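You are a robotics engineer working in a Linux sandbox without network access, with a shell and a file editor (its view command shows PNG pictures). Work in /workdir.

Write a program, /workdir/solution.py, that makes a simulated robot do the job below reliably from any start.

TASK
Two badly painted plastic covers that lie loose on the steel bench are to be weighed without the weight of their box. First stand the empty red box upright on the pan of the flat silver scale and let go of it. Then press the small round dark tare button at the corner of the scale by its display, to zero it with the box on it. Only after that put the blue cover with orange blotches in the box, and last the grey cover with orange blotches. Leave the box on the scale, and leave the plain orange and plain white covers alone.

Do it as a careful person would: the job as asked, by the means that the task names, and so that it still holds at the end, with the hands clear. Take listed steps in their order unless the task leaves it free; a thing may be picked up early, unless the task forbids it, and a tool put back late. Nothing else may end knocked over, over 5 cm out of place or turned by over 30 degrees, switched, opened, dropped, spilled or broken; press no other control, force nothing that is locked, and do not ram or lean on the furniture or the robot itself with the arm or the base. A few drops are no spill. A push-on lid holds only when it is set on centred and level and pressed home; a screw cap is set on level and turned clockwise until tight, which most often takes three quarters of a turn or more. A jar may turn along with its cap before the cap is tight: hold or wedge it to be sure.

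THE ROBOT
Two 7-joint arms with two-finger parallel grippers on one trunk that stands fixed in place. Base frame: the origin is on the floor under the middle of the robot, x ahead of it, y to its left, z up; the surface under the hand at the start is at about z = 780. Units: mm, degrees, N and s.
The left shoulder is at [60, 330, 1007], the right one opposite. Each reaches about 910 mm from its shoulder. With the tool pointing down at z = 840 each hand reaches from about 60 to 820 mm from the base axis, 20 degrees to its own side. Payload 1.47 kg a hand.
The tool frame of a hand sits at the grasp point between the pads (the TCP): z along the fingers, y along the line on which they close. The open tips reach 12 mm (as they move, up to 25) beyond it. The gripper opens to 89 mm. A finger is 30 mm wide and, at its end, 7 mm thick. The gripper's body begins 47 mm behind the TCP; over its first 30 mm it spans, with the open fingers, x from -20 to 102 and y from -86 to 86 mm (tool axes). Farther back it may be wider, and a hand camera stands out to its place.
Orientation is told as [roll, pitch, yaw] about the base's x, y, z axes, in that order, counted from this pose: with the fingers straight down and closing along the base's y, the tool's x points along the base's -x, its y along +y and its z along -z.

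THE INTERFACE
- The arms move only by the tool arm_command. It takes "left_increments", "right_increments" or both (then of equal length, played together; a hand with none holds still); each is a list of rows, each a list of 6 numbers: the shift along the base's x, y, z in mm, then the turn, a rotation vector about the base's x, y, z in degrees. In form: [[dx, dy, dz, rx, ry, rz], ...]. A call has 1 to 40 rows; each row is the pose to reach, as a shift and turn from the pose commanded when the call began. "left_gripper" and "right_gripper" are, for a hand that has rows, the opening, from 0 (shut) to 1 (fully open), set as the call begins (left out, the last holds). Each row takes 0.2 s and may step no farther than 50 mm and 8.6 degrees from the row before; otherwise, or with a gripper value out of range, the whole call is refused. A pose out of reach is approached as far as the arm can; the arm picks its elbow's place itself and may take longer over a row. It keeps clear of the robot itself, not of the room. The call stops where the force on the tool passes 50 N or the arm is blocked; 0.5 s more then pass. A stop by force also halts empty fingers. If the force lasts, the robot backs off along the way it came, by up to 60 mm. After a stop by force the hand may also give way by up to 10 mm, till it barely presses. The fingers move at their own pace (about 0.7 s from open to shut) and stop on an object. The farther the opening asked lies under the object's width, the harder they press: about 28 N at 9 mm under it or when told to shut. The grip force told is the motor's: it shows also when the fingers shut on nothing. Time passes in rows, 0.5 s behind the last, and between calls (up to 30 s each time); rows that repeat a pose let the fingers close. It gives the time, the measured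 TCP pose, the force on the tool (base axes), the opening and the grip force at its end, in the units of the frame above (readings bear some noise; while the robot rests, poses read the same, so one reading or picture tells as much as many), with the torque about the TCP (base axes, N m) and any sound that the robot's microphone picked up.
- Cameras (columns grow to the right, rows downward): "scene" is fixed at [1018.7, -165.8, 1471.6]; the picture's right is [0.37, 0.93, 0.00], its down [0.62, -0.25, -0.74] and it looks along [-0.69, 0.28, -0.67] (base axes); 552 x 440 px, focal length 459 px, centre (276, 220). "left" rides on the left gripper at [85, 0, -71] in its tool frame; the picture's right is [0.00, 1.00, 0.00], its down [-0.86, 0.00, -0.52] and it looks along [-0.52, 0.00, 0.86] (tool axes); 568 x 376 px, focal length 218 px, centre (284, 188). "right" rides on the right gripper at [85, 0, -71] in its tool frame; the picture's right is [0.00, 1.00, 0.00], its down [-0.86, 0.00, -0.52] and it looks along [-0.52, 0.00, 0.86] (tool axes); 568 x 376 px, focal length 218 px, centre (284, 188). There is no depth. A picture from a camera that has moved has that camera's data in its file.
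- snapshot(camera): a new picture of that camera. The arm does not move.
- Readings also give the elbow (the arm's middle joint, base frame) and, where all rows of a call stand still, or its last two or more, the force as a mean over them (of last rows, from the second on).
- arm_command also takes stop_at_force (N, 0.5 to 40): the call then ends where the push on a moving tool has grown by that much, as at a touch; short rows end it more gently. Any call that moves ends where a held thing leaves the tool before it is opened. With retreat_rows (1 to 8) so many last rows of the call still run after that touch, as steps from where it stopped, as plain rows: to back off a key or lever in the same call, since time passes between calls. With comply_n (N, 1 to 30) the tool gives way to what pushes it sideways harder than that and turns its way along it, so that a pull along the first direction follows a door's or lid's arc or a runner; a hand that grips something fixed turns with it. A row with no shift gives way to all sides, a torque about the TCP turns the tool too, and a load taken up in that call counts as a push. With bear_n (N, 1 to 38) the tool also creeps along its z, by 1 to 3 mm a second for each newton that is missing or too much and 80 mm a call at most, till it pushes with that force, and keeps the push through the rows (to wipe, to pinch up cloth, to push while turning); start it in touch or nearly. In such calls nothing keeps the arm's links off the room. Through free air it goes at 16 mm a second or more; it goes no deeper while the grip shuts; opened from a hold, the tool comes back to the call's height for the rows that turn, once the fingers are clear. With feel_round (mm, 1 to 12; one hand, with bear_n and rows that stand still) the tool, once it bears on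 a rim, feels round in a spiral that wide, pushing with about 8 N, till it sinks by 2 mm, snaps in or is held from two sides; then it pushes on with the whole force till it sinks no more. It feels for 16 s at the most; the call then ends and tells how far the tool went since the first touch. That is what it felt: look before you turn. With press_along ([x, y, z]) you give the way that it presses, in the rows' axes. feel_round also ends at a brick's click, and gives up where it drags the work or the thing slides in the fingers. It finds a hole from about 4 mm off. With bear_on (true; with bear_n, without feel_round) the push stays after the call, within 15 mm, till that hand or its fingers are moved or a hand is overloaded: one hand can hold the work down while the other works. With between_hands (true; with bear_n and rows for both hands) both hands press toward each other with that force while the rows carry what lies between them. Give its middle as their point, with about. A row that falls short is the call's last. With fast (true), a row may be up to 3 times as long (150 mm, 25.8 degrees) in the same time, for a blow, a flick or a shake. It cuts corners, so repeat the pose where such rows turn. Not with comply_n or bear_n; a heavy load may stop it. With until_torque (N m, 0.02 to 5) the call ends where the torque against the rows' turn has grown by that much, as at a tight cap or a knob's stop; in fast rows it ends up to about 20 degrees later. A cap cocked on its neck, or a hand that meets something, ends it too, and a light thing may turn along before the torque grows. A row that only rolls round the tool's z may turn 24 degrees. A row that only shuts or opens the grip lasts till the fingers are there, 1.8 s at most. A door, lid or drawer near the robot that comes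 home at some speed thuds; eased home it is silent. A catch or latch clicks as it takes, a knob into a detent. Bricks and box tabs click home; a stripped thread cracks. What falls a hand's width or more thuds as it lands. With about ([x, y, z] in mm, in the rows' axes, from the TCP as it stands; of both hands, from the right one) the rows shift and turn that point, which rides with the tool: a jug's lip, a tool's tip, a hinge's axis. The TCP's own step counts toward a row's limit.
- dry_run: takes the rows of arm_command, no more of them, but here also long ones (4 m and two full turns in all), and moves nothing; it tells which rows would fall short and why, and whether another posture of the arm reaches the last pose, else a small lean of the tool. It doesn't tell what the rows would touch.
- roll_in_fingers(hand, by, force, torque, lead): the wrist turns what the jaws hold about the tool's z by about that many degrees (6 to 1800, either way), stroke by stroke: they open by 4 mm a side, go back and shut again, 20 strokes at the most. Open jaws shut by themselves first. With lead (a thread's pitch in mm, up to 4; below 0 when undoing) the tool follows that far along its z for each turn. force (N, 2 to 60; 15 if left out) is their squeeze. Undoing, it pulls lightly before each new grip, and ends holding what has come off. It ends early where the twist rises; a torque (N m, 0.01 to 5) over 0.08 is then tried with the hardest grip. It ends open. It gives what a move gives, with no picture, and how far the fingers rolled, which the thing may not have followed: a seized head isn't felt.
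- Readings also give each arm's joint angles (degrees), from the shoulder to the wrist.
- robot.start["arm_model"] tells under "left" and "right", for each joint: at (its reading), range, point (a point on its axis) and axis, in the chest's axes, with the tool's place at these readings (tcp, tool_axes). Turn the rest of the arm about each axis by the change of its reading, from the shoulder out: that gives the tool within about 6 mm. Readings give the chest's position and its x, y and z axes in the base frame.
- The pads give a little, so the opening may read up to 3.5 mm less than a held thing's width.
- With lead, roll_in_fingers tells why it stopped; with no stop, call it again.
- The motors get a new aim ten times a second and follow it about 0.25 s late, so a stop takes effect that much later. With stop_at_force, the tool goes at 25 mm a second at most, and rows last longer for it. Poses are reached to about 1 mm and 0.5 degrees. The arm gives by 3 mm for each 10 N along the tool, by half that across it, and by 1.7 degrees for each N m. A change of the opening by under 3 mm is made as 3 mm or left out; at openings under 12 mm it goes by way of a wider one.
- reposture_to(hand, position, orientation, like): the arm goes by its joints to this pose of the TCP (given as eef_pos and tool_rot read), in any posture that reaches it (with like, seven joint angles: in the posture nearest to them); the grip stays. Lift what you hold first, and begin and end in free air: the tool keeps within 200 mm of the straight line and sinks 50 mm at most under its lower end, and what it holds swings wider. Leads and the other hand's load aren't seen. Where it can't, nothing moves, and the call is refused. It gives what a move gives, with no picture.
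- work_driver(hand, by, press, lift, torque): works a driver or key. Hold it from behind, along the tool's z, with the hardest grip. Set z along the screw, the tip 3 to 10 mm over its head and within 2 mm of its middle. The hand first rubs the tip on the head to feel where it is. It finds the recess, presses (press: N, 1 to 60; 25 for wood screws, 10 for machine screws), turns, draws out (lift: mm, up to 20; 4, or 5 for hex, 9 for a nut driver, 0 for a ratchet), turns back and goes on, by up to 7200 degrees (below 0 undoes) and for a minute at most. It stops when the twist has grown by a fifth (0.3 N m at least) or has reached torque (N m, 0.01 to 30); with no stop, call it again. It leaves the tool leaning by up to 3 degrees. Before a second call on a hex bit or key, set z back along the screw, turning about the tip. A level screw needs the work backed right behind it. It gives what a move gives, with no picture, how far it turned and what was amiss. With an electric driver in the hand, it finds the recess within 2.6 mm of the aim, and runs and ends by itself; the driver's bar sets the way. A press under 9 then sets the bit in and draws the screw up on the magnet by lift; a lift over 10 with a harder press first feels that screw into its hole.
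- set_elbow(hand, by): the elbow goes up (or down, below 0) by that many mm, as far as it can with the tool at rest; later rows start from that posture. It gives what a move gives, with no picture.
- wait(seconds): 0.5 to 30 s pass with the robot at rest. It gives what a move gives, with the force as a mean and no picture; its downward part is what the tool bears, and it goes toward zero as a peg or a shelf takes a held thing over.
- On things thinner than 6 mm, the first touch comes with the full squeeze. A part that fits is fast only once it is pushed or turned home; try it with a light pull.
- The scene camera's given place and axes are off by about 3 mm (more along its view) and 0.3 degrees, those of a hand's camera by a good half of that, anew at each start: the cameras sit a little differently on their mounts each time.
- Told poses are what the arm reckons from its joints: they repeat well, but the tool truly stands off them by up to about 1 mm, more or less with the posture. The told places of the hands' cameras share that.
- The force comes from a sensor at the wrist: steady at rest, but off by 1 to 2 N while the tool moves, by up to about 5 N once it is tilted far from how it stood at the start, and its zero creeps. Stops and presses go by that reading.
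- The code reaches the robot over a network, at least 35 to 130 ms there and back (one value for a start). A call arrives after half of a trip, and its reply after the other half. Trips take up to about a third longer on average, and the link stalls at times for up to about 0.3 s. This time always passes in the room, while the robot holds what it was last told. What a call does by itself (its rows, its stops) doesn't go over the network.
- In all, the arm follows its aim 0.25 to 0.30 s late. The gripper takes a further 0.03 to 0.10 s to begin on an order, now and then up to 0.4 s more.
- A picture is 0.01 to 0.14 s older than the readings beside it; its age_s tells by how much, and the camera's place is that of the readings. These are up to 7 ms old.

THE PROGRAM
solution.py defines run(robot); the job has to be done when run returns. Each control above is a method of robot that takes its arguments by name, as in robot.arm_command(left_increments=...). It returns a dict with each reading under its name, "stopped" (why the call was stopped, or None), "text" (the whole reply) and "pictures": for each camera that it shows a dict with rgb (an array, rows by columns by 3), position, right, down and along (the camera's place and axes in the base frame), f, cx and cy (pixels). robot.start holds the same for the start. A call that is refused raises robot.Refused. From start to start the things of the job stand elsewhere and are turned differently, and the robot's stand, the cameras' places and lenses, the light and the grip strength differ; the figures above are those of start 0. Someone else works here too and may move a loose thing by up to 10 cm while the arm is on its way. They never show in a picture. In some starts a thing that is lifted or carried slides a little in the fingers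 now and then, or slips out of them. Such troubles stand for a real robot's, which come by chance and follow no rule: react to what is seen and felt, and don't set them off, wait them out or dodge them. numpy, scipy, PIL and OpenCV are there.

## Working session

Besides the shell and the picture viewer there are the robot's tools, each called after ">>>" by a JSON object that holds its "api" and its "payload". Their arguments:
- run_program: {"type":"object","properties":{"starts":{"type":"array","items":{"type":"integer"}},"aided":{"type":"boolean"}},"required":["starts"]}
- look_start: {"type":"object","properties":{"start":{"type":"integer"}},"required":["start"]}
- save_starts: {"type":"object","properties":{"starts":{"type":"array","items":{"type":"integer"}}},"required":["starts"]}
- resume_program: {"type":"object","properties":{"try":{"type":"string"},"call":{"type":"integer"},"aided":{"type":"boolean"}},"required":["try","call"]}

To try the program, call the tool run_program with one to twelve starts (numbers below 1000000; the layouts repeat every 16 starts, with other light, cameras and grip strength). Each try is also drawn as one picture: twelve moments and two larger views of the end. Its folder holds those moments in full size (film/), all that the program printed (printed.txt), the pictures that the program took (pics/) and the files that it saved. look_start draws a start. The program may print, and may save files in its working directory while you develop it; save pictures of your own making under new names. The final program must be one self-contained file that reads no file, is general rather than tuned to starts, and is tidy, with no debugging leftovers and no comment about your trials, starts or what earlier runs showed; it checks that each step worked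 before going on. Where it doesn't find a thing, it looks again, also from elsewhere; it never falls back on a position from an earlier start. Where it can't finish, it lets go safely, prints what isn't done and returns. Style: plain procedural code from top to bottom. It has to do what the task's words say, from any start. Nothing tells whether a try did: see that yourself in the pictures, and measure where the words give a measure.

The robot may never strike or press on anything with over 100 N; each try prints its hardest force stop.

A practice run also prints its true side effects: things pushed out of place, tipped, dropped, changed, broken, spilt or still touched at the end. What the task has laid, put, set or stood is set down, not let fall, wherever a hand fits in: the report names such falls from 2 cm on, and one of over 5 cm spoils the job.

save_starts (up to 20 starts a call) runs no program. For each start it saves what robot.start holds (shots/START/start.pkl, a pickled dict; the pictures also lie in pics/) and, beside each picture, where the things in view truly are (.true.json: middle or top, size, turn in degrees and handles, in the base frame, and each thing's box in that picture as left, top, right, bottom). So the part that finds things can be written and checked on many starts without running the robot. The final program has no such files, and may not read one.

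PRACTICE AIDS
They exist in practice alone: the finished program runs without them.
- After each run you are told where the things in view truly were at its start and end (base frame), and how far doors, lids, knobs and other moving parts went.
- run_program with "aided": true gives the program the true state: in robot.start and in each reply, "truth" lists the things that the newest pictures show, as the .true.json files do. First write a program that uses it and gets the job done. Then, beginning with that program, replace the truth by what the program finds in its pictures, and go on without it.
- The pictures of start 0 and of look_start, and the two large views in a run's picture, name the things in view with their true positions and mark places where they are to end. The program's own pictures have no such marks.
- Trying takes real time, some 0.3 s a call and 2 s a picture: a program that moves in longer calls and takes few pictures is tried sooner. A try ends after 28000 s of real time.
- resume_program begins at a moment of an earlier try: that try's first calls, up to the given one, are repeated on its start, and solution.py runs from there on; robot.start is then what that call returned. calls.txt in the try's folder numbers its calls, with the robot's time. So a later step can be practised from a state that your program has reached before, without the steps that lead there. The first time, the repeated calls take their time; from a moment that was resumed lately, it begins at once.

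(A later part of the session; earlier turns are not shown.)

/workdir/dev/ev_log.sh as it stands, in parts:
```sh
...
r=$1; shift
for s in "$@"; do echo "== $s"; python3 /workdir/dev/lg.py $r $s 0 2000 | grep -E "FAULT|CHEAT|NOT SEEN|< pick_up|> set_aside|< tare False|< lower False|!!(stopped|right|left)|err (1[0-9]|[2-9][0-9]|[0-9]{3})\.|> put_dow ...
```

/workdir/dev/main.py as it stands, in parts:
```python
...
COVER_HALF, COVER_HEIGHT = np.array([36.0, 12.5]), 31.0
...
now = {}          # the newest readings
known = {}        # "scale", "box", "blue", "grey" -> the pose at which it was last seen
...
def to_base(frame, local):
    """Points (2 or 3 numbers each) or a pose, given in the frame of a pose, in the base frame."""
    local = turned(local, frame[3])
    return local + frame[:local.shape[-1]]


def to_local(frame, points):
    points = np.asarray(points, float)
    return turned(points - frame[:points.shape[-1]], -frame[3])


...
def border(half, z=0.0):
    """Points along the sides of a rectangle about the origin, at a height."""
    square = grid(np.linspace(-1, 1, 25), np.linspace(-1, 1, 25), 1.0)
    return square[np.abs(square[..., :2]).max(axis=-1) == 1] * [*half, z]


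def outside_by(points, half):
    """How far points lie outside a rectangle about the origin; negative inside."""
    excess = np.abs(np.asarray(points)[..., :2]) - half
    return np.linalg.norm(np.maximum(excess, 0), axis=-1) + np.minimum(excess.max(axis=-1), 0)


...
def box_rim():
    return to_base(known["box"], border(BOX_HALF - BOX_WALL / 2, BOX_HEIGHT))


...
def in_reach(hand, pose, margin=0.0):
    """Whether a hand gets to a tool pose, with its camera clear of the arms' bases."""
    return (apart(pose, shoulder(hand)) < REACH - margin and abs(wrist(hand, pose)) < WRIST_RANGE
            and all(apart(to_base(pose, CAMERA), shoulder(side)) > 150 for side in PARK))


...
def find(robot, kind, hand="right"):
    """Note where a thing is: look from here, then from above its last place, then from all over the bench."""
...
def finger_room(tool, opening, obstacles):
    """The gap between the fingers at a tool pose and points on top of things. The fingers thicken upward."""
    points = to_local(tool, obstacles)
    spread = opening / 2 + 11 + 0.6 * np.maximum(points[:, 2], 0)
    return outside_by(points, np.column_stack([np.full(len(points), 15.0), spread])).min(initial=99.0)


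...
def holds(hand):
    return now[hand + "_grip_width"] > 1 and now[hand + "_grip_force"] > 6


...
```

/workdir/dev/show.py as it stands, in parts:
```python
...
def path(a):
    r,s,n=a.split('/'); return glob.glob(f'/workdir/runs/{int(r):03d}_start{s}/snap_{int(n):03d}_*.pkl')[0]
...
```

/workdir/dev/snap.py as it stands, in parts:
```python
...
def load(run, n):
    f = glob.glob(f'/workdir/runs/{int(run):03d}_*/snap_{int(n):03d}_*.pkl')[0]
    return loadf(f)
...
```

>>> {"api": "run_program", "payload": {"starts": [102,105,106,108], "aided": true}}

```text
start 102: the program ran to its end; ended at 200 s after 107 calls; force stops 0; side effects: none; picture: runs/018_start102/film.png
truly, at the start (base frame, mm): red reject box middle [643.0, 66.0, 807.0], turned 91.0 degrees; parts scale pan top [678.0, -140.0, 798.0], turned -90.0 degrees; parts scale tare button middle [574.0, -195.0, 799.0], slid to -0.0 (shut 0.0, open 2.0); scrapped cover middle [483.0, 279.0, 795.0], turned 36.0 degrees; scrapped cover middle [361.0, 228.0, 795.0], turned 165.0 degrees; loose bench cover middle [585.0, 280.0, 795.0], turned -10.0 degrees; loose bench cover middle [580.0, 400.0, 795.0], turned -65.0 degrees
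truly, at the end (base frame, mm): red reject box middle [677.0, -140.0, 825.0], turned 91.0 degrees; parts scale tare button middle [574.0, -195.0, 799.0], slid to -0.0 (shut 0.0, open 2.0); scrapped cover middle [677.0, -163.0, 817.0], turned 161.0 degrees; scrapped cover middle [683.0, -110.0, 817.0], turned 161.0 degrees; tray ticket middle [600.0, -350.0, 780.0], turned -86.0 degrees; marker pen middle [620.0, -480.0, 789.0], turned -20.0 degrees; loose bench cover middle [585.0, 520.0, 795.0], turned -96.0 degrees
truly, parts that move: parts scale tare button slides from 0 (shut) to 2 (open) mm: -0 at the start, -0 to 2 on the way, -0 at the end; stop button slides from 0 (shut) to 5 (open) mm: -0 at the start, -0 to -0 on the way, -0 at the end; zero button slides from 0 (shut) to 5 (open) mm: -0 at the start, -0 to -0 on the way, -0 at the end; speed dial turns from -90 (shut) to 90 (open) degrees: 0 at the start, 0 to 0 on the way, 0 at the end; start button slides from 0 (shut) to 5 (open) mm: -0 at the start, -0 to -0 on the way, -0 at the end; emergency stop slides from 0 (shut) to 8 (open) mm: 0 at the start, 0 to 0 on the way, 0 at the end; main switch turns from 0 (shut) to 90 (open) degrees: 90 at the start, 90 to 90 on the way, 90 at the end
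Done: the box stands on the tared scale with both covers in it.

start 105: the program ran to its end; ended at 80 s after 87 calls; force stops 0; side effects: reject box was dropped, not set down; picture: runs/018_start105/film.png
truly, at the start (base frame, mm): red reject box middle [435.0, 124.0, 807.0], turned 26.0 degrees; parts scale pan top [628.0, -90.0, 798.0], turned -90.0 degrees; parts scale tare button middle [524.0, -145.0, 799.0], slid to -0.0 (shut 0.0, open 2.0); scrapped cover middle [417.0, 286.0, 795.0], turned -52.0 degrees; scrapped cover middle [292.0, 263.0, 795.0], turned 154.0 degrees; loose bench cover middle [535.0, 330.0, 795.0], turned -10.0 degrees; loose bench cover middle [530.0, 450.0, 795.0], turned -65.0 degrees; loose bench cover middle [605.0, 380.0, 795.0], turned -85.0 degrees; parts scale middle [610.0, -90.0, 789.0], turned -90.0 degrees; unpainted cover middle [705.0, 180.0, 799.0], turned -92.0 degrees; loose bench cover middle [615.0, 490.0, 795.0], turned -104.0 degrees; tray ticket middle [550.0, -300.0, 780.0], turned -86.0 degrees
truly, at the end (base frame, mm): red reject box middle [420.0, 164.0, 807.0], turned 2.0 degrees; parts scale pan top [628.0, -90.0, 798.0], turned -90.0 degrees; parts scale tare button middle [524.0, -145.0, 799.0], slid to -0.0 (shut 0.0, open 2.0); scrapped cover middle [417.0, 286.0, 795.0], turned -52.0 degrees; scrapped cover middle [292.0, 263.0, 795.0], turned 154.0 degrees; marker pen middle [570.0, -430.0, 789.0], turned -20.0 degrees; tray ticket middle [550.0, -300.0, 780.0], turned -86.0 degrees; masking tape middle [570.0, -560.0, 792.0], turned -90.0 degrees; loose bench cover middle [530.0, 450.0, 795.0], turned -65.0 degrees; loose bench cover middle [535.0, 570.0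, 795.0], turned -96.0 degrees
truly, parts that move: parts scale tare button slides from 0 (shut) to 2 (open) mm: -0 at the start, -0 to -0 on the way, -0 at the end; stop button slides from 0 (shut) to 5 (open) mm: -0 at the start, -0 to -0 on the way, -0 at the end; zero button slides from 0 (shut) to 5 (open) mm: -0 at the start, -0 to -0 on the way, -0 at the end; start button slides from 0 (shut) to 5 (open) mm: -0 at the start, -0 to -0 on the way, -0 at the end; speed dial turns from -90 (shut) to 90 (open) degrees: 0 at the start, 0 to 0 on the way, 0 at the end; emergency stop slides from 0 (shut) to 8 (open) mm: 0 at the start, 0 to 0 on the way, 0 at the end; main switch turns from 0 (shut) to 90 (open) degrees: 90 at the start, 90 to 90 on the way, 90 at the end
Stopped: the red box can't be picked up. Not done: stand the red box on the scale; tare the scale; put the blue cover in the box; put the grey cover in the box.

start 106: the program ran to its end; ended at 135 s after 73 calls; force stops 0; side effects: none; picture: runs/018_start106/film.png
truly, at the start (base frame, mm): red reject box middle [434.0, 43.0, 807.0], turned 24.0 degrees; parts scale pan top [578.0, -190.0, 798.0], turned -90.0 degrees; parts scale tare button middle [474.0, -245.0, 799.0], slid to -0.0 (shut 0.0, open 2.0); scrapped cover middle [394.0, 190.0, 795.0], turned -173.0 degrees; scrapped cover middle [274.0, 111.0, 795.0], turned -32.0 degrees; loose bench cover middle [485.0, 230.0, 795.0], turned -10.0 degrees; parts scale middle [560.0, -190.0, 789.0], turned -90.0 degrees; loose bench cover middle [555.0, 280.0, 795.0], turned -85.0 degrees; loose bench cover middle [480.0, 350.0, 795.0], turned -65.0 degrees; unpainted cover middle [655.0, 80.0, 799.0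], turned -92.0 degrees; tray ticket middle [500.0, -400.0, 780.0], turned -86.0 degrees
truly, at the end (base frame, mm): red reject box middle [579.0, -188.0, 825.0], turned 91.0 degrees; parts scale pan top [578.0, -190.0, 798.0], turned -90.0 degrees; parts scale tare button middle [474.0, -245.0, 799.0], slid to -0.0 (shut 0.0, open 2.0); scrapped cover middle [584.0, -214.0, 817.0], turned 161.0 degrees; scrapped cover middle [596.0, -158.0, 817.0], turned -34.0 degrees; tray ticket middle [500.0, -400.0, 780.0], turned -86.0 degrees; marker pen middle [520.0, -530.0, 789.0], turned -20.0 degrees; loose bench cover middle [485.0, 470.0, 795.0], turned -96.0 degrees; rubber stamp middle [620.0, -360.0, 819.0], turned -90.0 degrees; loose bench cover middle [480.0, 350.0, 795.0], turned -65.0 degrees; parts scale middle [560.0, -190.0, 789.0], turned -90.0 degrees; masking tape middle [520.0, -660.0, 792.0], turned -90.0 degrees; loose bench cover middle [560.0, 500.0, 795.0], turned -82.0 degrees; ink pad middle [675.0, -468.0, 788.0], turned -90.0 degrees; loose bench cover middle [565.0, 390.0, 795.0], turned -104.0 degrees
truly, parts that move: parts scale tare button slides from 0 (shut) to 2 (open) mm: -0 at the start, -0 to 1.2 on the way, -0 at the end; stop button slides from 0 (shut) to 5 (open) mm: -0 at the start, -0 to -0 on the way, -0 at the end; zero button slides from 0 (shut) to 5 (open) mm: -0 at the start, -0 to -0 on the way, -0 at the end; speed dial turns from -90 (shut) to 90 (open) degrees: 0 at the start, 0 to 0 on the way, 0 at the end; start button slides from 0 (shut) to 5 (open) mm: -0 at the start, -0 to -0 on the way, -0 at the end; emergency stop slides from 0 (shut) to 8 (open) mm: 0 at the start, 0 to 0 on the way, 0 at the end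; main switch turns from 0 (shut) to 90 (open) degrees: 90 at the start, 90 to 90 on the way, 90 at the end
Done: the box stands on the tared scale with both covers in it.

start 108: the program ran to its end; ended at 166 s after 92 calls; force stops 0; side effects: none; picture: runs/018_start108/film.png
truly, at the start (base frame, mm): red reject box middle [500.0, 70.0, 807.0], turned -90.0 degrees; parts scale pan top [628.0, -140.0, 798.0], turned -90.0 degrees; parts scale tare button middle [524.0, -195.0, 799.0], slid to -0.0 (shut 0.0, open 2.0); scrapped cover middle [460.0, 239.0, 795.0], turned 83.0 degrees; scrapped cover middle [258.0, 109.0, 795.0], turned 68.0 degrees; loose bench cover middle [535.0, 280.0, 795.0], turned -10.0 degrees; parts scale middle [610.0, -140.0, 789.0], turned -90.0 degrees; loose bench cover middle [530.0, 400.0, 795.0], turned -65.0 degrees; loose bench cover middle [605.0, 330.0, 795.0], turned -85.0 degrees
truly, at the end (base frame, mm): red reject box middle [626.0, -141.0, 825.0], turned -89.0 degrees; parts scale pan top [628.0, -140.0, 798.0], turned -90.0 degrees; parts scale tare button middle [524.0, -195.0, 799.0], slid to -0.0 (shut 0.0, open 2.0); scrapped cover middle [629.0, -163.0, 817.0], turned 161.0 degrees; scrapped cover middle [633.0, -110.0, 817.0], turned 160.0 degrees; tray ticket middle [550.0, -350.0, 780.0], turned -86.0 degrees; marker pen middle [570.0, -480.0, 789.0], turned -20.0 degrees; masking tape middle [570.0, -610.0, 792.0], turned -90.0 degrees; rubber stamp middle [670.0, -310.0, 819.0], turned -90.0 degrees
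truly, parts that move: parts scale tare button slides from 0 (shut) to 2 (open) mm: -0 at the start, -0 to 2 on the way, -0 at the end; stop button slides from 0 (shut) to 5 (open) mm: -0 at the start, -0 to -0 on the way, -0 at the end; zero button slides from 0 (shut) to 5 (open) mm: -0 at the start, -0 to -0 on the way, -0 at the end; start button slides from 0 (shut) to 5 (open) mm: -0 at the start, -0 to -0 on the way, -0 at the end; speed dial turns from -90 (shut) to 90 (open) degrees: 0 at the start, 0 to 0 on the way, 0 at the end; emergency stop slides from 0 (shut) to 8 (open) mm: 0 at the start, 0 to 0 on the way, 0 at the end; main switch turns from 0 (shut) to 90 (open) degrees: 90 at the start, 90 to 90 on the way, 90 at the end
Done: the box stands on the tared scale with both covers in it.
```

```bash
cd /workdir && cut -c1-230 runs/018_start105/log.txt | head -150
```

```text
[   0.0]   see scale [625.5, -91.0, 798.0, -1.5] 
[   0.0]   see box [432.7, 125.1, 780.0, 26.0] 
[   0.0]   see blue [414.7, 287.3, 780.0, 127.5] 
[   0.0]   see grey [290.5, 263.6, 780.0, 153.5] 
[   4.7]   cmd left 16 [260.0, 520.5, 1100.3, 83.6] w 88.7 gf 0.0 Fz 0.2 j7 -93.3  
[   7.1]   cmd right 9 [510.1, -113.1, 933.6, -21.4] w 88.7 gf 0.0 Fz 0.3 j7 -135.4  
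[   7.1]   look 1 right look_at_scale
[   7.1]   see scale [625.5, -89.9, 798.0, 0.0] err 2.5 0.0 tilt None z None
[   7.1] > pick_up right box []
[  12.8]   cmd right 25 [406.2, 179.5, 894.5, -154.1] w 40.5 gf 0.1 Fz 0.1 j7 20.0  
[  12.8]   look 2 right pick_up
[  12.8]   see box [434.8, 125.4, 780.0, 26.0] err 1.5 0.0 tilt 0 z [780.0, 835.0]
[  13.7]   cmd right 1 [408.1, 180.6, 883.3, -154.0] w 40.5 gf 0.1 Fz 0.3 j7 19.3  
[  17.1]   cmd right 14 [408.6, 180.0, 828.0, -154.0] w 40.5 gf 0.0 Fz 0.4 j7 17.8 {'stop_at_force': 4} 
[  17.1]   look 3 right has_moved
[  17.1]   see box [435.2, 125.1, 780.0, 26.0] err 1.1 0.0 tilt 0 z [780.0, 835.0]
[  19.1]   cmd right 4 [408.6, 180.0, 827.5, -154.0] w 2.7 gf 25.4 Fz 0.1 j7 17.8  
[  19.1] < pick_up [[0.0, 60.8, 47.5, 180.0], 'arr(1048, 3)']
[  20.3]   cmd right 3 [408.3, 180.0, 880.6, -154.0] w 6.8 gf 4.6 Fz -1.8 j7 19.3  
[  20.3] > put_down_here right box
[  21.9]   cmd right 5 [408.1, 179.8, 965.8, -154.0] w 2.7 gf 25.3 Fz -1.1 j7 21.3  
[  24.1]   cmd right 4 [407.5, 179.7, 965.6, -154.0] w 88.4 gf 0.0 Fz -0.1 j7 21.2  !!heard: thud
[  24.1] > find box right
[  24.1]   look 4 right find
[  24.1]   look 5 scene find
[  24.1]   see box [420.1, 165.7, 780.0, -178.0] err 1.7 0.0 tilt 0 z [780.0, 835.0]
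[  24.1] < find None
[  24.1] < put_down_here None
[  24.1] > pick_up right box []
[  25.9]   cmd right 5 [419.1, 226.5, 895.2, -177.9] w 39.6 gf 0.0 Fz 0.3 j7 44.3  
[  25.9]   look 6 right pick_up
[  25.9]   see box [420.8, 164.6, 780.0, -178.0] err 1.1 0.0 tilt 0 z [780.0, 835.0]
[  27.7]   cmd right 5 [422.4, 103.6, 894.2, -178.2] w 39.6 gf 0.0 Fz -0.2 j7 36.7  
[  27.7]   look 7 right pick_up
[  27.7]   see box [420.6, 166.0, 780.0, -178.0] err 2.0 0.0 tilt 0 z [780.0, 835.0]
[  29.4]   cmd right 5 [417.8, 227.1, 894.6, -178.0] w 39.6 gf 0.0 Fz 0.0 j7 44.7  
[  29.4]   look 8 right pick_up
[  29.4]   see box [420.9, 165.1, 780.0, -178.0] err 1.4 0.0 tilt 0 z [780.0, 835.0]
[  31.1]   cmd right 5 [423.5, 104.0, 895.2, -178.0] w 39.6 gf 0.1 Fz -0.3 j7 36.6  
[  31.1]   look 9 right pick_up
[  31.1]   see box [419.9, 164.6, 780.0, -178.0] err 0.6 0.0 tilt 0 z [780.0, 835.0]
[  32.9]   cmd right 5 [417.9, 225.5, 894.6, -178.0] w 39.6 gf 0.1 Fz 0.1 j7 44.3  
[  32.9]   look 10 right pick_up
[  32.9]   see box [420.9, 164.6, 780.0, -178.0] err 1.1 0.0 tilt 0 z [780.0, 835.0]
[  32.9] < pick_up None
[  32.9] > find box
[  32.9]   look 11 right find
[  32.9]   look 12 scene find
[  32.9]   see box [420.6, 164.8, 780.0, -178.0] err 0.9 0.0 tilt 0 z [780.0, 835.0]
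[  32.9] < find None
[  32.9] > pick_up right box []
[  34.1]   cmd right 1 [418.0, 225.3, 895.3, -178.0] w 39.6 gf 0.1 Fz -0.1 j7 44.0  
[  34.1]   look 13 right pick_up
[  34.1]   see box [420.9, 164.4, 780.0, -178.0] err 1.0 0.0 tilt 0 z [780.0, 835.0]
[  35.9]   cmd right 5 [423.2, 104.1, 895.3, -178.0] w 39.6 gf 0.1 Fz -0.1 j7 37.0  
[  35.9]   look 14 right pick_up
[  35.9]   see box [420.6, 164.5, 780.0, -178.0] err 0.8 0.0 tilt 0 z [780.0, 835.0]
[  37.6]   cmd right 5 [418.8, 224.9, 894.4, -178.0] w 39.6 gf 0.1 Fz -0.3 j7 44.5  
[  37.6]   look 15 right pick_up
[  37.6]   see box [420.6, 165.0, 780.0, -178.0] err 1.2 0.0 tilt 0 z [780.0, 835.0]
[  39.4]   cmd right 5 [421.9, 104.3, 895.5, -178.0] w 39.6 gf 0.0 Fz -0.3 j7 36.7  
[  39.4]   look 16 right pick_up
[  39.4]   see box [420.2, 164.7, 780.0, -178.0] err 0.7 0.0 tilt 0 z [780.0, 835.0]
[  41.1]   cmd right 5 [418.9, 225.4, 894.0, -178.0] w 39.6 gf 0.2 Fz -0.3 j7 44.1  
[  41.1]   look 17 right pick_up
[  41.1]   see box [421.0, 164.9, 780.0, -178.0] err 1.4 0.0 tilt 0 z [780.0, 835.0]
[  41.1] < pick_up None
[  41.1] > find box
[  41.1]   look 18 right find
[  41.1]   look 19 scene find
[  41.1]   see box [420.9, 165.2, 780.0, -178.0] err 1.5 0.0 tilt 0 z [780.0, 835.0]
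[  41.1] < find None
[  41.1] > pick_up right box []
[  42.4]   cmd right 1 [418.8, 226.6, 896.2, -178.0] w 39.6 gf 0.2 Fz -0.2 j7 44.0  
[  42.4]   look 20 right pick_up
[  42.4]   see box [420.9, 165.2, 780.0, -178.0] err 1.5 0.0 tilt 0 z [780.0, 835.0]
[  44.1]   cmd right 5 [422.7, 103.5, 895.1, -177.9] w 39.6 gf 0.0 Fz 0.1 j7 35.9  
[  44.1]   look 21 right pick_up
[  44.1]   see box [420.4, 165.2, 780.0, -178.0] err 1.3 0.0 tilt 0 z [780.0, 835.0]
[  46.0]   cmd right 5 [417.9, 226.9, 894.7, -177.9] w 39.6 gf 0.1 Fz -0.1 j7 44.4  
[  46.0]   look 22 right pick_up
[  46.0]   see box [420.9, 165.2, 780.0, -178.0] err 1.5 0.0 tilt 0 z [780.0, 835.0]
[  47.8]   cmd right 5 [423.7, 104.0, 894.8, -177.9] w 39.6 gf 0.0 Fz -0.5 j7 36.1  
[  47.8]   look 23 right pick_up
[  47.8]   see box [420.2, 165.2, 780.0, -178.0] err 1.2 0.0 tilt 0 z [780.0, 835.0]
[  49.5]   cmd right 5 [417.9, 225.2, 894.3, -178.1] w 39.6 gf 0.0 Fz -0.3 j7 44.7  
[  49.5]   look 24 right pick_up
[  49.5]   see box [420.9, 165.0, 780.0, -178.0] err 1.3 0.0 tilt 0 z [780.0, 835.0]
[  49.5] < pick_up None
[  49.5] > find box
[  49.5]   look 25 right find
[  49.5]   look 26 scene find
[  49.5]   see box [420.9, 165.0, 780.0, -178.0] err 1.3 0.0 tilt 0 z [780.0, 835.0]
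[  49.5] < find None
[  49.5] > pick_up right box []
[  50.7]   cmd right 1 [418.6, 226.8, 896.6, -178.0] w 39.6 gf 0.1 Fz -0.1 j7 44.8  
[  50.7]   look 27 right pick_up
[  50.7]   see box [420.9, 165.0, 780.0, -178.0] err 1.3 0.0 tilt 0 z [780.0, 835.0]
[  52.5]   cmd right 5 [423.0, 103.5, 894.6, -178.0] w 39.6 gf 0.0 Fz -0.1 j7 36.3  
[  52.5]   look 28 right pick_up
[  52.5]   see box [420.4, 165.0, 780.0, -178.0] err 1.1 0.0 tilt 0 z [780.0, 835.0]
[  54.2]   cmd right 5 [418.3, 226.1, 894.8, -178.0] w 39.6 gf 0.0 Fz -0.1 j7 44.1  
[  54.2]   look 29 right pick_up
[  54.2]   see box [420.9, 165.0, 780.0, -178.0] err 1.3 0.0 tilt 0 z [780.0, 835.0]
[  56.0]   cmd right 5 [423.4, 103.8, 895.0, -178.0] w 39.6 gf 0.1 Fz -0.1 j7 35.9  
[  56.0]   look 30 right pick_up
[  56.0]   see box [420.1, 165.3, 780.0, -178.0] err 1.3 0.0 tilt 0 z [780.0, 835.0]
[  57.7]   cmd right 5 [418.1, 226.2, 894.3, -178.1] w 39.6 gf 0.0 Fz -0.1 j7 44.8  
[  57.7]   look 31 right pick_up
[  57.7]   see box [420.6, 165.3, 780.0, -178.0] err 1.4 0.0 tilt 0 z [780.0, 835.0]
[  57.7] < pick_up None
[  57.7] > find box
[  57.7]   look 32 right find
[  57.7]   look 33 scene find
[  57.7]   see box [420.8, 164.8, 780.0, -178.0] err 1.1 0.0 tilt 0 z [780.0, 835.0]
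[  57.7] < find None
[  57.7] > pick_up right box []
[  59.0]   cmd right 1 [418.7, 225.8, 896.3, -178.0] w 39.6 gf 0.1 Fz -0.2 j7 44.3  
[  59.0]   look 34 right pick_up
[  59.0]   see box [420.4, 165.0, 780.0, -178.0] err 1.1 0.0 tilt 0 z [780.0, 835.0]
[  60.7]   cmd right 5 [421.6, 103.3, 893.5, -178.0] w 39.6 gf 0.0 Fz -0.2 j7 36.4  
[  60.7]   look 35 right pick_up
[  60.7]   see box [420.4, 165.0, 780.0, -178.0] err 1.1 0.0 tilt 0 z [780.0, 835.0]
[  62.6]   cmd right 5 [419.2, 226.6, 895.8, -178.0] w 39.6 gf 0.1 Fz -0.3 j7 44.0  
[  62.6]   look 36 right pick_up
[  62.6]   see box [421.0, 165.0, 780.0, -178.0] err 1.3 0.0 tilt 0 z [780.0, 835.0]
[  64.4]   cmd right 5 [422.9, 103.6, 895.3, -178.0] w 39.6 gf 0.0 Fz 0.1 j7 36.0  
[  64.4]   look 37 right pick_up
[  64.4]   see box [420.4, 165.0, 780.0, -178.0] err 1.1 0.0 tilt 0 z [780.0, 835.0]
[  66.1]   cmd right 5 [418.5, 225.8, 894.2, -178.0] w 39.6 gf 0.1 Fz 0.3 j7 44.3  
[  66.1]   look 38 right pick_up
[  66.1]   see box [421.0, 165.0, 780.0, -178.0] err 1.3 0.0 tilt 0 z [780.0, 835.0]
[  66.1] < pick_up None
[  66.1] > find box
[  66.1]   look 39 right find
[  66.1]   look 40 scene find
[  66.1]   see box [421.0, 165.0, 780.0, -178.0] err 1.3 0.0 tilt 0 z [780.0, 835.0]
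[  66.1] < find None
[  66.1] > pick_up right box []
[  67.3]   cmd right 1 [418.6, 226.8, 896.1, -178.0] w 39.6 gf 0.0 Fz 0.0 j7 44.2  
[  67.3]   look 41 right pick_up
[  67.3]   see box [421.0, 165.0, 780.0, -178.0] err 1.3 0.0 tilt 0 z [780.0, 835.0]
[  69.0]   cmd right 5 [423.0, 103.6, 894.9, -178.0] w 39.6 gf 0.0 Fz 0.0 j7 36.4  
[  69.0]   look 42 right pick_up
[  69.0]   see box [420.0, 165.0, 780.0, -178.0] err 1.0 0.0 tilt 0 z [780.0, 835.0]
[  70.8]   cmd right 5 [418.6, 225.3, 894.0, -178.0] w 39.6 gf 0.1 Fz -0.2 j7 44.1  
[  70.8]   look 43 right pick_up
[  70.8]   see box [420.4, 165.0, 780.0, -177.5] err 1.1 0.5 tilt 0 z [780.0, 835.0]
[  72.5]   cmd right 5 [422.3, 104.2, 895.5, -177.5] w 39.6 gf 0.3 Fz -0.1 j7 35.3  
[  72.5]   look 44 right pick_up
```

View /workdir/runs/018_start105/film.png

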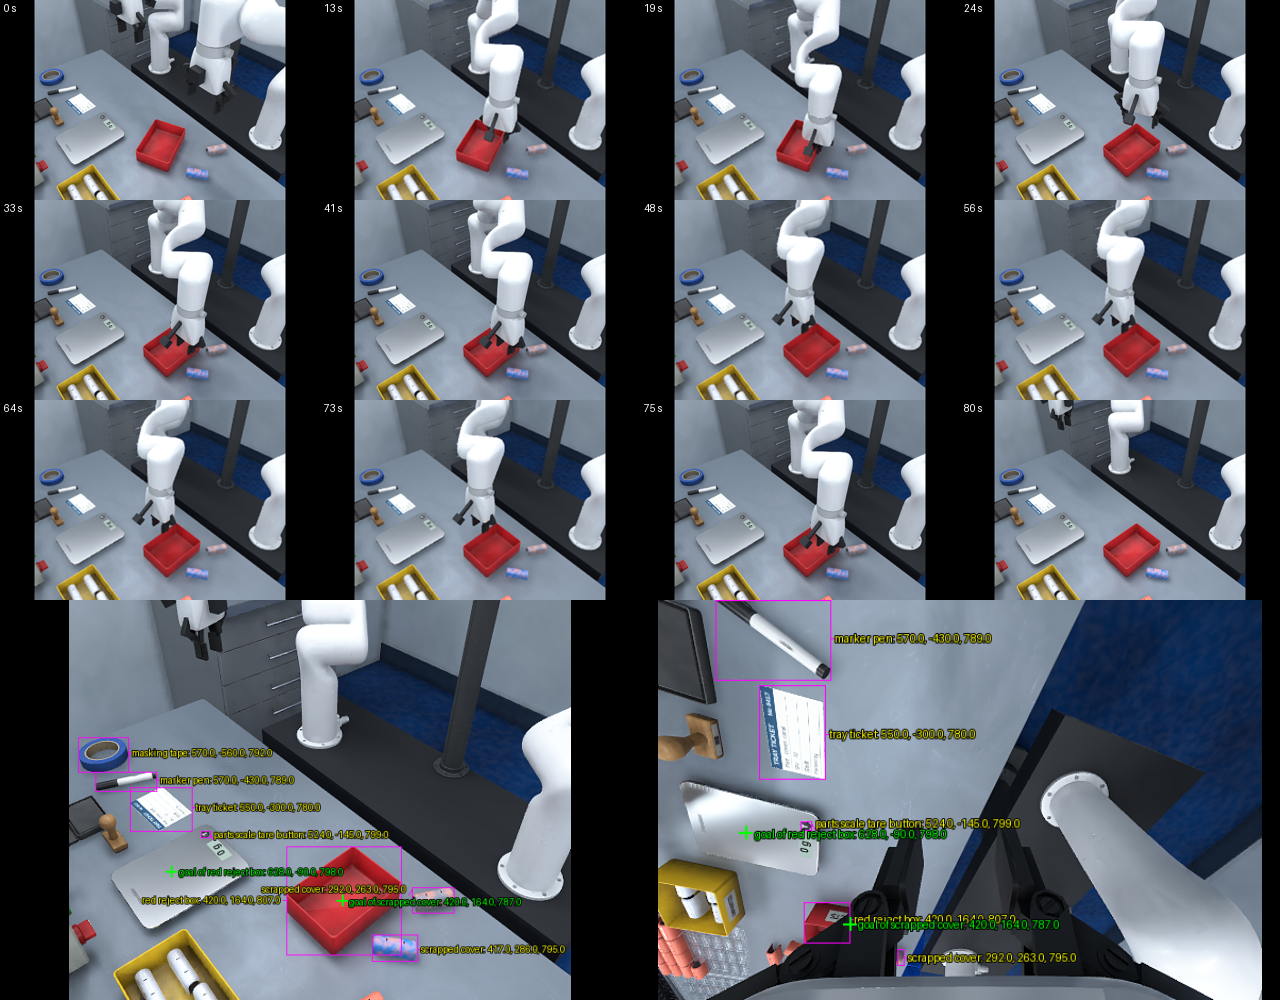

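```bash
cd /workdir && python3 - <<'E'
import glob,re
for f in sorted(glob.glob('runs/01[0-8]_*/log.txt')):
    L=[l for l in open(f) if ' cmd ' in l or 'pick_up' in l or 'put_down' in l]
    held=False; w0=None
    for i,l in enumerate(L):
        if '< pick_up [' in l: held=True; w0=None; continue
        m=re.search(r' w ([\d.]+) gf ([\d.-]+)',l)
        if not m or not held: continue
        w,g=float(m[1]),float(m[2])
        if g<12:
            held=False
            if not re.search(r'cmd \w+ 4 ',l) or '!!' in l and 'thud' not in l:
                nxt=[x for x in L[i+1:] if ' cmd ' in x][0]
                m2=re.search(r' w ([\d.]+) gf ([\d.-]+)',nxt)
                print(f.split('/')[1], l[:8], 'w0',w0,'w',w,'gf',g,'-> next',m2[1],m2[2], l[l.find('!!'):][:70].strip() if '!!' in l else '')
        w0=w
E
cat > solution.py <<'E'
import numpy as np
def run(robot):
    r = robot.snapshot(camera="right")
    s = robot.start
    print(s["right_eef_pos"], s["right_tool_rot"], s["right_grip_width"], s["right_grip_force"])
    for t in r["truth"]:
        if t["name"] in ("scrapped cover", "red reject box"):
            print({k: v for k, v in t.items() if k in ("name", "centre", "yaw", "tilt", "foot_top_z")})
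E
```

```text
012_start14 [  74.6] w0 24.8 w 20.4 gf 0.1 -> next 20.4 0.0 !!stopped in row 13 (right hand): the held thing left the tool; the co
012_start24 [  80.3] w0 24.4 w 20.0 gf 0.0 -> next 20.0 0.1 !!stopped in row 13 (right hand): the held thing left the tool; the co
013_start26 [ 108.8] w0 24.8 w 20.0 gf 0.1 -> next 20.0 0.1 !!stopped in row 10 (right hand): the held thing left the tool; the co
013_start31 [  73.7] w0 24.5 w 20.8 gf 0.1 -> next 20.8 0.0 !!stopped in row 4 (right hand): the held thing left the tool; the com
014_start38 [  81.5] w0 24.5 w 70.3 gf 0.2 -> next 70.3 0.2 
014_start38 [ 140.8] w0 30.1 w 69.6 gf 0.0 -> next 69.6 0.1 
014_start38 [ 169.1] w0 30.8 w 70.0 gf 0.0 -> next 70.0 0.1 
014_start38 [ 195.3] w0 30.4 w 69.6 gf 0.0 -> next 69.6 0.0 
014_start38 [ 263.1] w0 24.8 w 70.3 gf 0.0 -> next 70.3 0.0 
014_start38 [ 289.7] w0 24.5 w 70.0 gf 0.1 -> next 70.0 0.1 
014_start39 [  71.6] w0 24.4 w 69.7 gf 0.0 -> next 69.7 0.0 
014_start39 [ 101.4] w0 30.5 w 69.7 gf 0.0 -> next 69.7 0.0 
014_start39 [ 138.1] w0 24.4 w 70.0 gf 0.1 -> next 70.0 0.1 
014_start39 [ 160.1] w0 30.5 w 19.9 gf 0.0 -> next 19.9 0.1 !!stopped in row 4 (right hand): the held thing left the tool; the com
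014_start39 [ 222.3] w0 24.9 w 69.7 gf 0.0 -> next 69.7 0.0 
014_start39 [ 250.9] w0 32.8 w 69.7 gf 0.0 -> next 69.7 0.1 !!heard: thud
014_start39 [ 280.3] w0 28.8 w 70.3 gf 0.0 -> next 70.3 0.1 !!heard: thud
014_start39 [ 301.0] w0 24.4 w 70.3 gf 0.0 -> next 70.3 0.1 !!heard: thud
014_start40 [ 117.8] w0 24.8 w 69.7 gf 0.1 -> next 69.7 0.0 
014_start40 [ 143.7] w0 24.5 w 70.0 gf 0.0 -> next 70.0 0.1 !!heard: thud
014_start40 [ 185.2] w0 24.5 w 70.4 gf 0.1 -> next 70.4 0.0 
014_start40 [ 212.2] w0 30.4 w 70.4 gf 0.0 -> next 70.4 0.1 
014_start40 [ 247.6] w0 34.7 w 69.7 gf 0.1 -> next 69.7 0.1 
014_start41 [  89.7] w0 24.5 w 69.6 gf 0.0 -> next 69.6 0.0 
014_start41 [ 124.4] w0 30.4 w 69.3 gf 0.0 -> next 69.3 0.1 
014_start41 [ 155.2] w0 30.4 w 69.6 gf 0.1 -> next 69.6 0.1 
014_start41 [ 196.7] w0 24.8 w 70.3 gf 0.0 -> next 70.3 0.1 
014_start41 [ 257.9] w0 28.3 w 70.3 gf 0.1 -> next 70.3 0.0 
014_start41 [ 281.4] w0 33.6 w 70.0 gf 0.1 -> next 70.0 0.0 
014_start42 [ 107.9] w0 24.4 w 69.7 gf 0.2 -> next 69.7 0.0 
014_start42 [ 136.3] w0 24.7 w 69.7 gf 0.1 -> next 69.7 0.1 !!heard: thud
014_start42 [ 159.1] w0 33.3 w 69.9 gf 0.1 -> next 69.9 0.1 
014_start42 [ 201.4] w0 24.7 w 70.5 gf 0.1 -> next 70.5 0.1 
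014_start42 [ 232.8] w0 29.1 w 69.9 gf 0.0 -> next 69.9 0.2 
014_start43 [  72.0] w0 24.3 w 69.9 gf 0.1 -> next 69.9 0.0 
014_start43 [ 114.6] w0 30.4 w 69.5 gf 0.1 -> next 69.5 0.0 
014_start43 [ 161.4] w0 29.6 w 69.5 gf 0.2 -> next 69.5 0.1 
014_start43 [ 182.0] w0 29.3 w 69.5 gf 0.0 -> next 69.5 0.1 !!heard: thud
014_start43 [ 253.3] w0 24.3 w 70.3 gf 0.1 -> next 70.3 0.0 
014_start43 [ 283.2] w0 24.7 w 70.3 gf 0.0 -> next 70.3 0.0 
014_start43 [ 309.0] w0 30.4 w 69.9 gf 0.0 -> next 69.9 0.0 
014_start43 [ 348.1] w0 35.0 w 20.1 gf 0.2 -> next 20.1 0.0 !!stopped in row 15 (right hand): the held thing left the tool; the co
014_start43 [ 388.7] w0 30.8 w 20.5 gf 0.1 -> next 20.5 0.1 !!stopped in row 7 (right hand): the held thing left the tool; the com
015_start44 [  75.5] w0 24.3 w 69.2 gf 0.0 -> next 69.2 0.0 
015_start44 [ 105.3] w0 71.6 w 88.7 gf 0.0 -> next 88.7 0.1 
015_start44 [ 137.2] w0 71.6 w 88.7 gf 0.0 -> next 88.7 0.1 !!heard: thud
015_start44 [ 163.6] w0 24.9 w 69.9 gf 0.1 -> next 69.9 0.1 
015_start44 [ 190.7] w0 71.6 w 65.9 gf 0.1 -> next 65.9 0.0 !!stopped in row 14 (right hand): the held thing left the tool; the co
015_start44 [ 217.9] w0 71.6 w 88.7 gf 0.1 -> next 88.7 0.1 !!heard: thud
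015_start45 [ 100.5] w0 24.5 w 69.5 gf 0.0 -> next 69.5 0.0 
015_start45 [ 129.1] w0 72.0 w 88.9 gf 0.0 -> next 88.9 0.0 
015_start45 [ 153.7] w0 71.6 w 88.9 gf 0.1 -> next 88.9 0.1 
015_start45 [ 222.0] w0 24.8 w 69.5 gf 0.1 -> next 69.5 0.0 
015_start45 [ 245.0] w0 None w 65.9 gf 0.2 -> next 65.9 0.1 !!stopped in row 3 (right hand): the held thing left the tool; the com
015_start45 [ 268.8] w0 71.6 w 88.9 gf 0.1 -> next 88.9 0.1 
015_start45 [ 292.8] w0 71.6 w 67.3 gf 0.2 -> next 67.3 0.1 !!stopped in row 8 (right hand): the held thing left the tool; the com
015_start46 [  70.6] w0 24.3 w 69.6 gf 0.1 -> next 69.6 0.1 
015_start46 [ 108.2] w0 71.5 w 88.8 gf 0.1 -> next 88.8 0.1 
015_start46 [ 139.5] w0 71.5 w 88.8 gf 0.0 -> next 88.8 0.1 
015_start46 [ 208.0] w0 24.3 w 69.1 gf 0.0 -> next 69.1 0.1 
015_start46 [ 235.3] w0 71.5 w 88.8 gf 0.1 -> next 88.8 0.1 
015_start46 [ 266.2] w0 71.5 w 88.8 gf 0.1 -> next 88.8 0.0 
015_start47 [  75.5] w0 24.4 w 69.5 gf 0.0 -> next 69.5 0.1 
015_start47 [ 104.0] w0 71.6 w 88.8 gf 0.1 -> next 88.8 0.1 
015_start47 [ 139.3] w0 29.2 w 74.3 gf 0.1 -> next 74.3 0.1 
015_start47 [ 204.0] w0 24.8 w 69.3 gf 0.0 -> next 69.5 0.1 
015_start47 [ 229.1] w0 72.5 w 88.8 gf 0.2 -> next 88.8 0.1 
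015_start47 [ 255.2] w0 71.6 w 88.8 gf 0.1 -> next 88.8 0.0 
015_start48 [  73.5] w0 24.8 w 70.1 gf 0.1 -> next 70.1 0.2 
015_start48 [ 100.8] w0 71.5 w 88.8 gf 0.0 -> next 88.8 0.0 
015_start48 [ 129.1] w0 71.5 w 88.8 gf 0.0 -> next 88.8 0.0 
015_start48 [ 168.0] w0 24.8 w 20.3 gf 0.1 -> next 20.3 0.0 !!stopped in row 17 (right hand): the held thing left the tool; the co
015_start48 [ 205.5] w0 71.2 w 88.8 gf 0.2 -> next 88.8 0.0 
015_start48 [ 239.1] w0 30.7 w 75.2 gf 0.0 -> next 75.2 0.0 
015_start49 [  79.3] w0 24.8 w 69.1 gf 0.0 -> next 69.1 0.1 
015_start49 [ 105.1] w0 24.3 w 69.1 gf 0.1 -> next 69.1 0.1 
015_start49 [ 139.5] w0 71.6 w 88.3 gf 0.0 -> next 88.3 0.0 
015_start49 [ 171.3] w0 71.6 w 88.8 gf 0.0 -> next 88.8 0.0 
016_start54 [ 144.5] w0 24.6 w 20.7 gf 0.0 -> next 20.7 0.0 !!stopped in row 10 (left hand): the held thing left the tool; the com
016_start55 [ 138.8] w0 24.4 w 20.5 gf 0.1 -> next 20.5 0.0 !!stopped in row 8 (right hand): the held thing left the tool; the com
016_start55 [ 166.3] w0 71.6 w 67.7 gf 0.0 -> next 67.7 0.0 !!stopped in row 22 (right hand): the held thing left the tool; the co
018_start105 [  20.3] w0 None w 6.8 gf 4.6 -> next 2.7 25.3 
```

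>>> {"api": "resume_program", "payload": {"try": "017_start102", "call": 108, "aided": true}}

```text
start 102: the program ran to its end; ended at 190 s after 1 calls; force stops 0; side effects: scrap cover is still touched; picture: runs/019_start102/film.png
truly, at the start (base frame, mm): red reject box middle [643.0, 66.0, 807.0], turned 91.0 degrees; parts scale pan top [678.0, -140.0, 798.0], turned -90.0 degrees; parts scale tare button middle [574.0, -195.0, 799.0], slid to -0.0 (shut 0.0, open 2.0); scrapped cover middle [483.0, 279.0, 795.0], turned 36.0 degrees; scrapped cover middle [361.0, 228.0, 795.0], turned 165.0 degrees; loose bench cover middle [585.0, 280.0, 795.0], turned -10.0 degrees; loose bench cover middle [580.0, 400.0, 795.0], turned -65.0 degrees
truly, at the end (base frame, mm): red reject box middle [677.0, -140.0, 825.0], turned 90.0 degrees; parts scale pan top [678.0, -140.0, 798.0], turned -90.0 degrees; parts scale tare button middle [574.0, -195.0, 799.0], slid to -0.0 (shut 0.0, open 2.0); scrapped cover middle [685.0, -139.0, 814.0], turned -110.0 degrees; scrapped cover middle [650.0, -98.0, 869.0], turned 40.0 degrees; parts scale middle [660.0, -140.0, 789.0], turned -90.0 degrees; unpainted cover middle [757.0, 50.0, 799.0], turned -92.0 degrees; main switch middle [855.0, -99.0, 829.0], turned to 90.0 degrees (shut 0.0, open 90.0); unpainted cover middle [813.0, 50.0, 799.0], turned -93.0 degrees; rubber stamp middle [720.0, -310.0, 819.0], turned -90.0 degrees; speed dial middle [855.0, -229.0, 873.0], turned to 0.0 degrees (shut -90.0, open 90.0); yellow blanks box middle [785.0, 90.0, 807.0], turned -90.0 degrees; emergency stop middle [839.0, -259.0, 828.0], slid to 0.0 (shut 0.0, open 8.0); unpainted cover middle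 [755.0, 130.0, 799.0], turned -92.0 degrees; tray ticket middle [600.0, -350.0, 780.0], turned -86.0 degrees; unpainted cover middle [811.0, 130.0, 799.0], turned -87.0 degrees
truly, parts that move: parts scale tare button slides from 0 (shut) to 2 (open) mm: -0 at the start, -0 to 2 on the way, -0 at the end; stop button slides from 0 (shut) to 5 (open) mm: -0 at the start, -0 to -0 on the way, -0 at the end; zero button slides from 0 (shut) to 5 (open) mm: -0 at the start, -0 to -0 on the way, -0 at the end; speed dial turns from -90 (shut) to 90 (open) degrees: 0 at the start, 0 to 0 on the way, 0 at the end; start button slides from 0 (shut) to 5 (open) mm: -0 at the start, -0 to -0 on the way, -0 at the end; emergency stop slides from 0 (shut) to 8 (open) mm: 0 at the start, 0 to 0 on the way, 0 at the end; main switch turns from 0 (shut) to 90 (open) degrees: 90 at the start, 90 to 90 on the way, 90 at the end
[651.9, -97.3, 884.8] [-0.1, 0.0, -140.2] 24.3 17.2
{'name': 'red reject box', 'centre': [677.0, -140.0, 825.0], 'yaw': 90.0, 'tilt': 0, 'foot_top_z': [798.0, 853.0]}
{'name': 'scrapped cover', 'centre': [685.0, -139.0, 814.0], 'yaw': -110.0, 'tilt': 90, 'foot_top_z': [802.0, 827.0]}
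{'name': 'scrapped cover', 'centre': [650.0, -98.0, 869.0], 'yaw': 40.0, 'tilt': 1, 'foot_top_z': [853.0, 885.0]}
```

```bash
cd /workdir
ls shots | head -30 | tr '\n' ' '; cat > /tmp/pl.py <<'E'
import sys,pickle; sys.path.insert(0,'/workdir/dev')
from main import *
import main
now.update(pickle.load(open('/workdir/shots/0/start.pkl','rb')))
known['box']=np.array([628.,-140,798,90]); 
frame=np.array([628.,-140,802,0])
S=np.array([0,0,30,0.]); E=np.array([0,0,24,90.])
rim=box_rim()
def cands(grip,opening):
    out=[]
    for x in np.arange(-44,45,4):
      for y in np.arange(-48,49,4):
        for yaw in range(-170,11,10):
            pose=to_base(frame,[x,y,0,yaw-grip[3]]); tool=to_base(pose,grip)
            if not in_reach('right',tool): continue
            r=min(finger_room(tool,opening,rim),outside_by(to_local(pose,rim),COVER_HALF+[5,2]).min())
            if r>=3: out.append((x,y,yaw,r,pose,tool))
    return out
CS,CE=cands(S,37.4),cands(E,84.6)
print(len(CS),len(CE))
def best(C,opening,blue):
    ob=to_base(blue,border(COVER_HALF+2,COVER_HEIGHT))[::2]
    P=np.array([c[4] for c in C]);T=np.array([c[5] for c in C])
    def loc(F):
        d=ob[None,:,:2]-F[:,None,:2]; a=np.radians(F[:,3])[:,None]
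        return np.stack([d[...,0]*np.cos(a)+d[...,1]*np.sin(a),-d[...,0]*np.sin(a)+d[...,1]*np.cos(a)],-1)
    r=np.minimum(outside_by(loc(P),COVER_HALF+[5,2]).min(1),outside_by(loc(T),np.array([15,opening/2+11])).min(1))
    i=r.argmax(); return round(r[i],1),C[i][:3]
for name,C in (('sides',CS),('ends',CE)):
    res=[]
    for c in C:
        if c[1]>0 and name=='sides': continue
        if abs(c[0])+abs(c[1])<25: continue
        res.append((c[:3],round(c[3],1),best(CS,37.4,c[4]),best(CE,84.6,c[4])))
    res.sort(key=lambda r:-min(r[2][0],r[3][0]))
    print(name); [print('  ',str(r).replace('np.int64','').replace('np.float64','')) for r in res[:12]]
E
python3 /tmp/pl.py
```

```text
0 1 10 11 12 13 14 15 16 17 18 19 2 20 21 22 23 24 25 26 27 28 29 3 30 31 32 33 34 35 2400 344
sides
   (((12), (-40), -130), (3.1), ((26.1), ((-16), (36), -130)), ((18.9), ((-8), (12), -30)))
   (((-8), (-36), -160), (3.1), ((30.0), ((-16), (36), -140)), ((17.9), ((0), (16), -40)))
   (((0), (-36), -150), (3.7), ((28.2), ((-16), (36), -130)), ((17.7), ((0), (16), -40)))
   (((8), (-40), -130), (3.3), ((23.1), ((-16), (36), -140)), ((17.2), ((-8), (12), -30)))
   (((12), (-36), -120), (4.6), ((17.2), ((-16), (36), -130)), ((17.5), ((-28), (8), -170)))
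   (((8), (-36), -140), (5.4), ((27.3), ((-16), (36), -130)), ((16.9), ((0), (16), -40)))
   (((-16), (-36), -50), (4.1), ((26.6), ((16), (36), -50)), ((16.2), ((0), (16), -140)))
   (((16), (-36), -130), (4.1), ((26.6), ((-16), (36), -130)), ((16.2), ((0), (16), -40)))
   (((12), (-36), -140), (5.7), ((30.3), ((-16), (36), -130)), ((16.0), ((0), (16), -40)))
   (((16), (-36), -140), (4.0), ((33.4), ((-16), (36), -130)), ((15.8), ((0), (16), -40)))
   (((-12), (-40), -50), (3.1), ((26.1), ((16), (36), -50)), ((15.7), ((0), (16), -140)))
   (((0), (-36), -140), (5.2), ((21.2), ((-16), (36), -140)), ((15.3), ((-8), (12), -30)))
ends
   (((-28), (-8), -170), (4.2), ((14.3), ((12), (0), -170)), ((28.4), ((28), (8), -170)))
   (((-28), (-4), -170), (5.9), ((14.3), ((12), (4), -170)), ((27.7), ((28), (8), -170)))
   (((-28), (0), -170), (6.4), ((14.3), ((12), (8), -170)), ((27.0), ((28), (8), -170)))
   (((-28), (4), -170), (5.9), ((14.3), ((12), (12), -170)), ((26.3), ((28), (8), -170)))
   (((-28), (8), -170), (4.2), ((14.3), ((12), (16), -170)), ((25.6), ((28), (8), -170)))
   (((28), (-8), -10), (4.2), ((13.5), ((-12), (0), -10)), ((28.4), ((-28), (8), -10)))
   (((28), (-4), -10), (5.9), ((13.5), ((-16), (12), -50)), ((27.7), ((-28), (8), -10)))
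   (((28), (0), -10), (6.4), ((13.5), ((-12), (8), -10)), ((27.0), ((-28), (8), -10)))
   (((28), (4), -10), (5.9), ((13.5), ((-16), (20), -50)), ((26.3), ((-28), (8), -10)))
   (((28), (8), -10), (4.2), ((13.5), ((-16), (24), -50)), ((25.6), ((-28), (8), -10)))
   (((-24), (8), -170), (4.3), ((11.3), ((16), (16), -150)), ((21.7), ((28), (8), -170)))
   (((-20), (-8), -160), (3.9), ((11.3), ((16), (12), -130)), ((14.2), ((28), (8), -170)))
```

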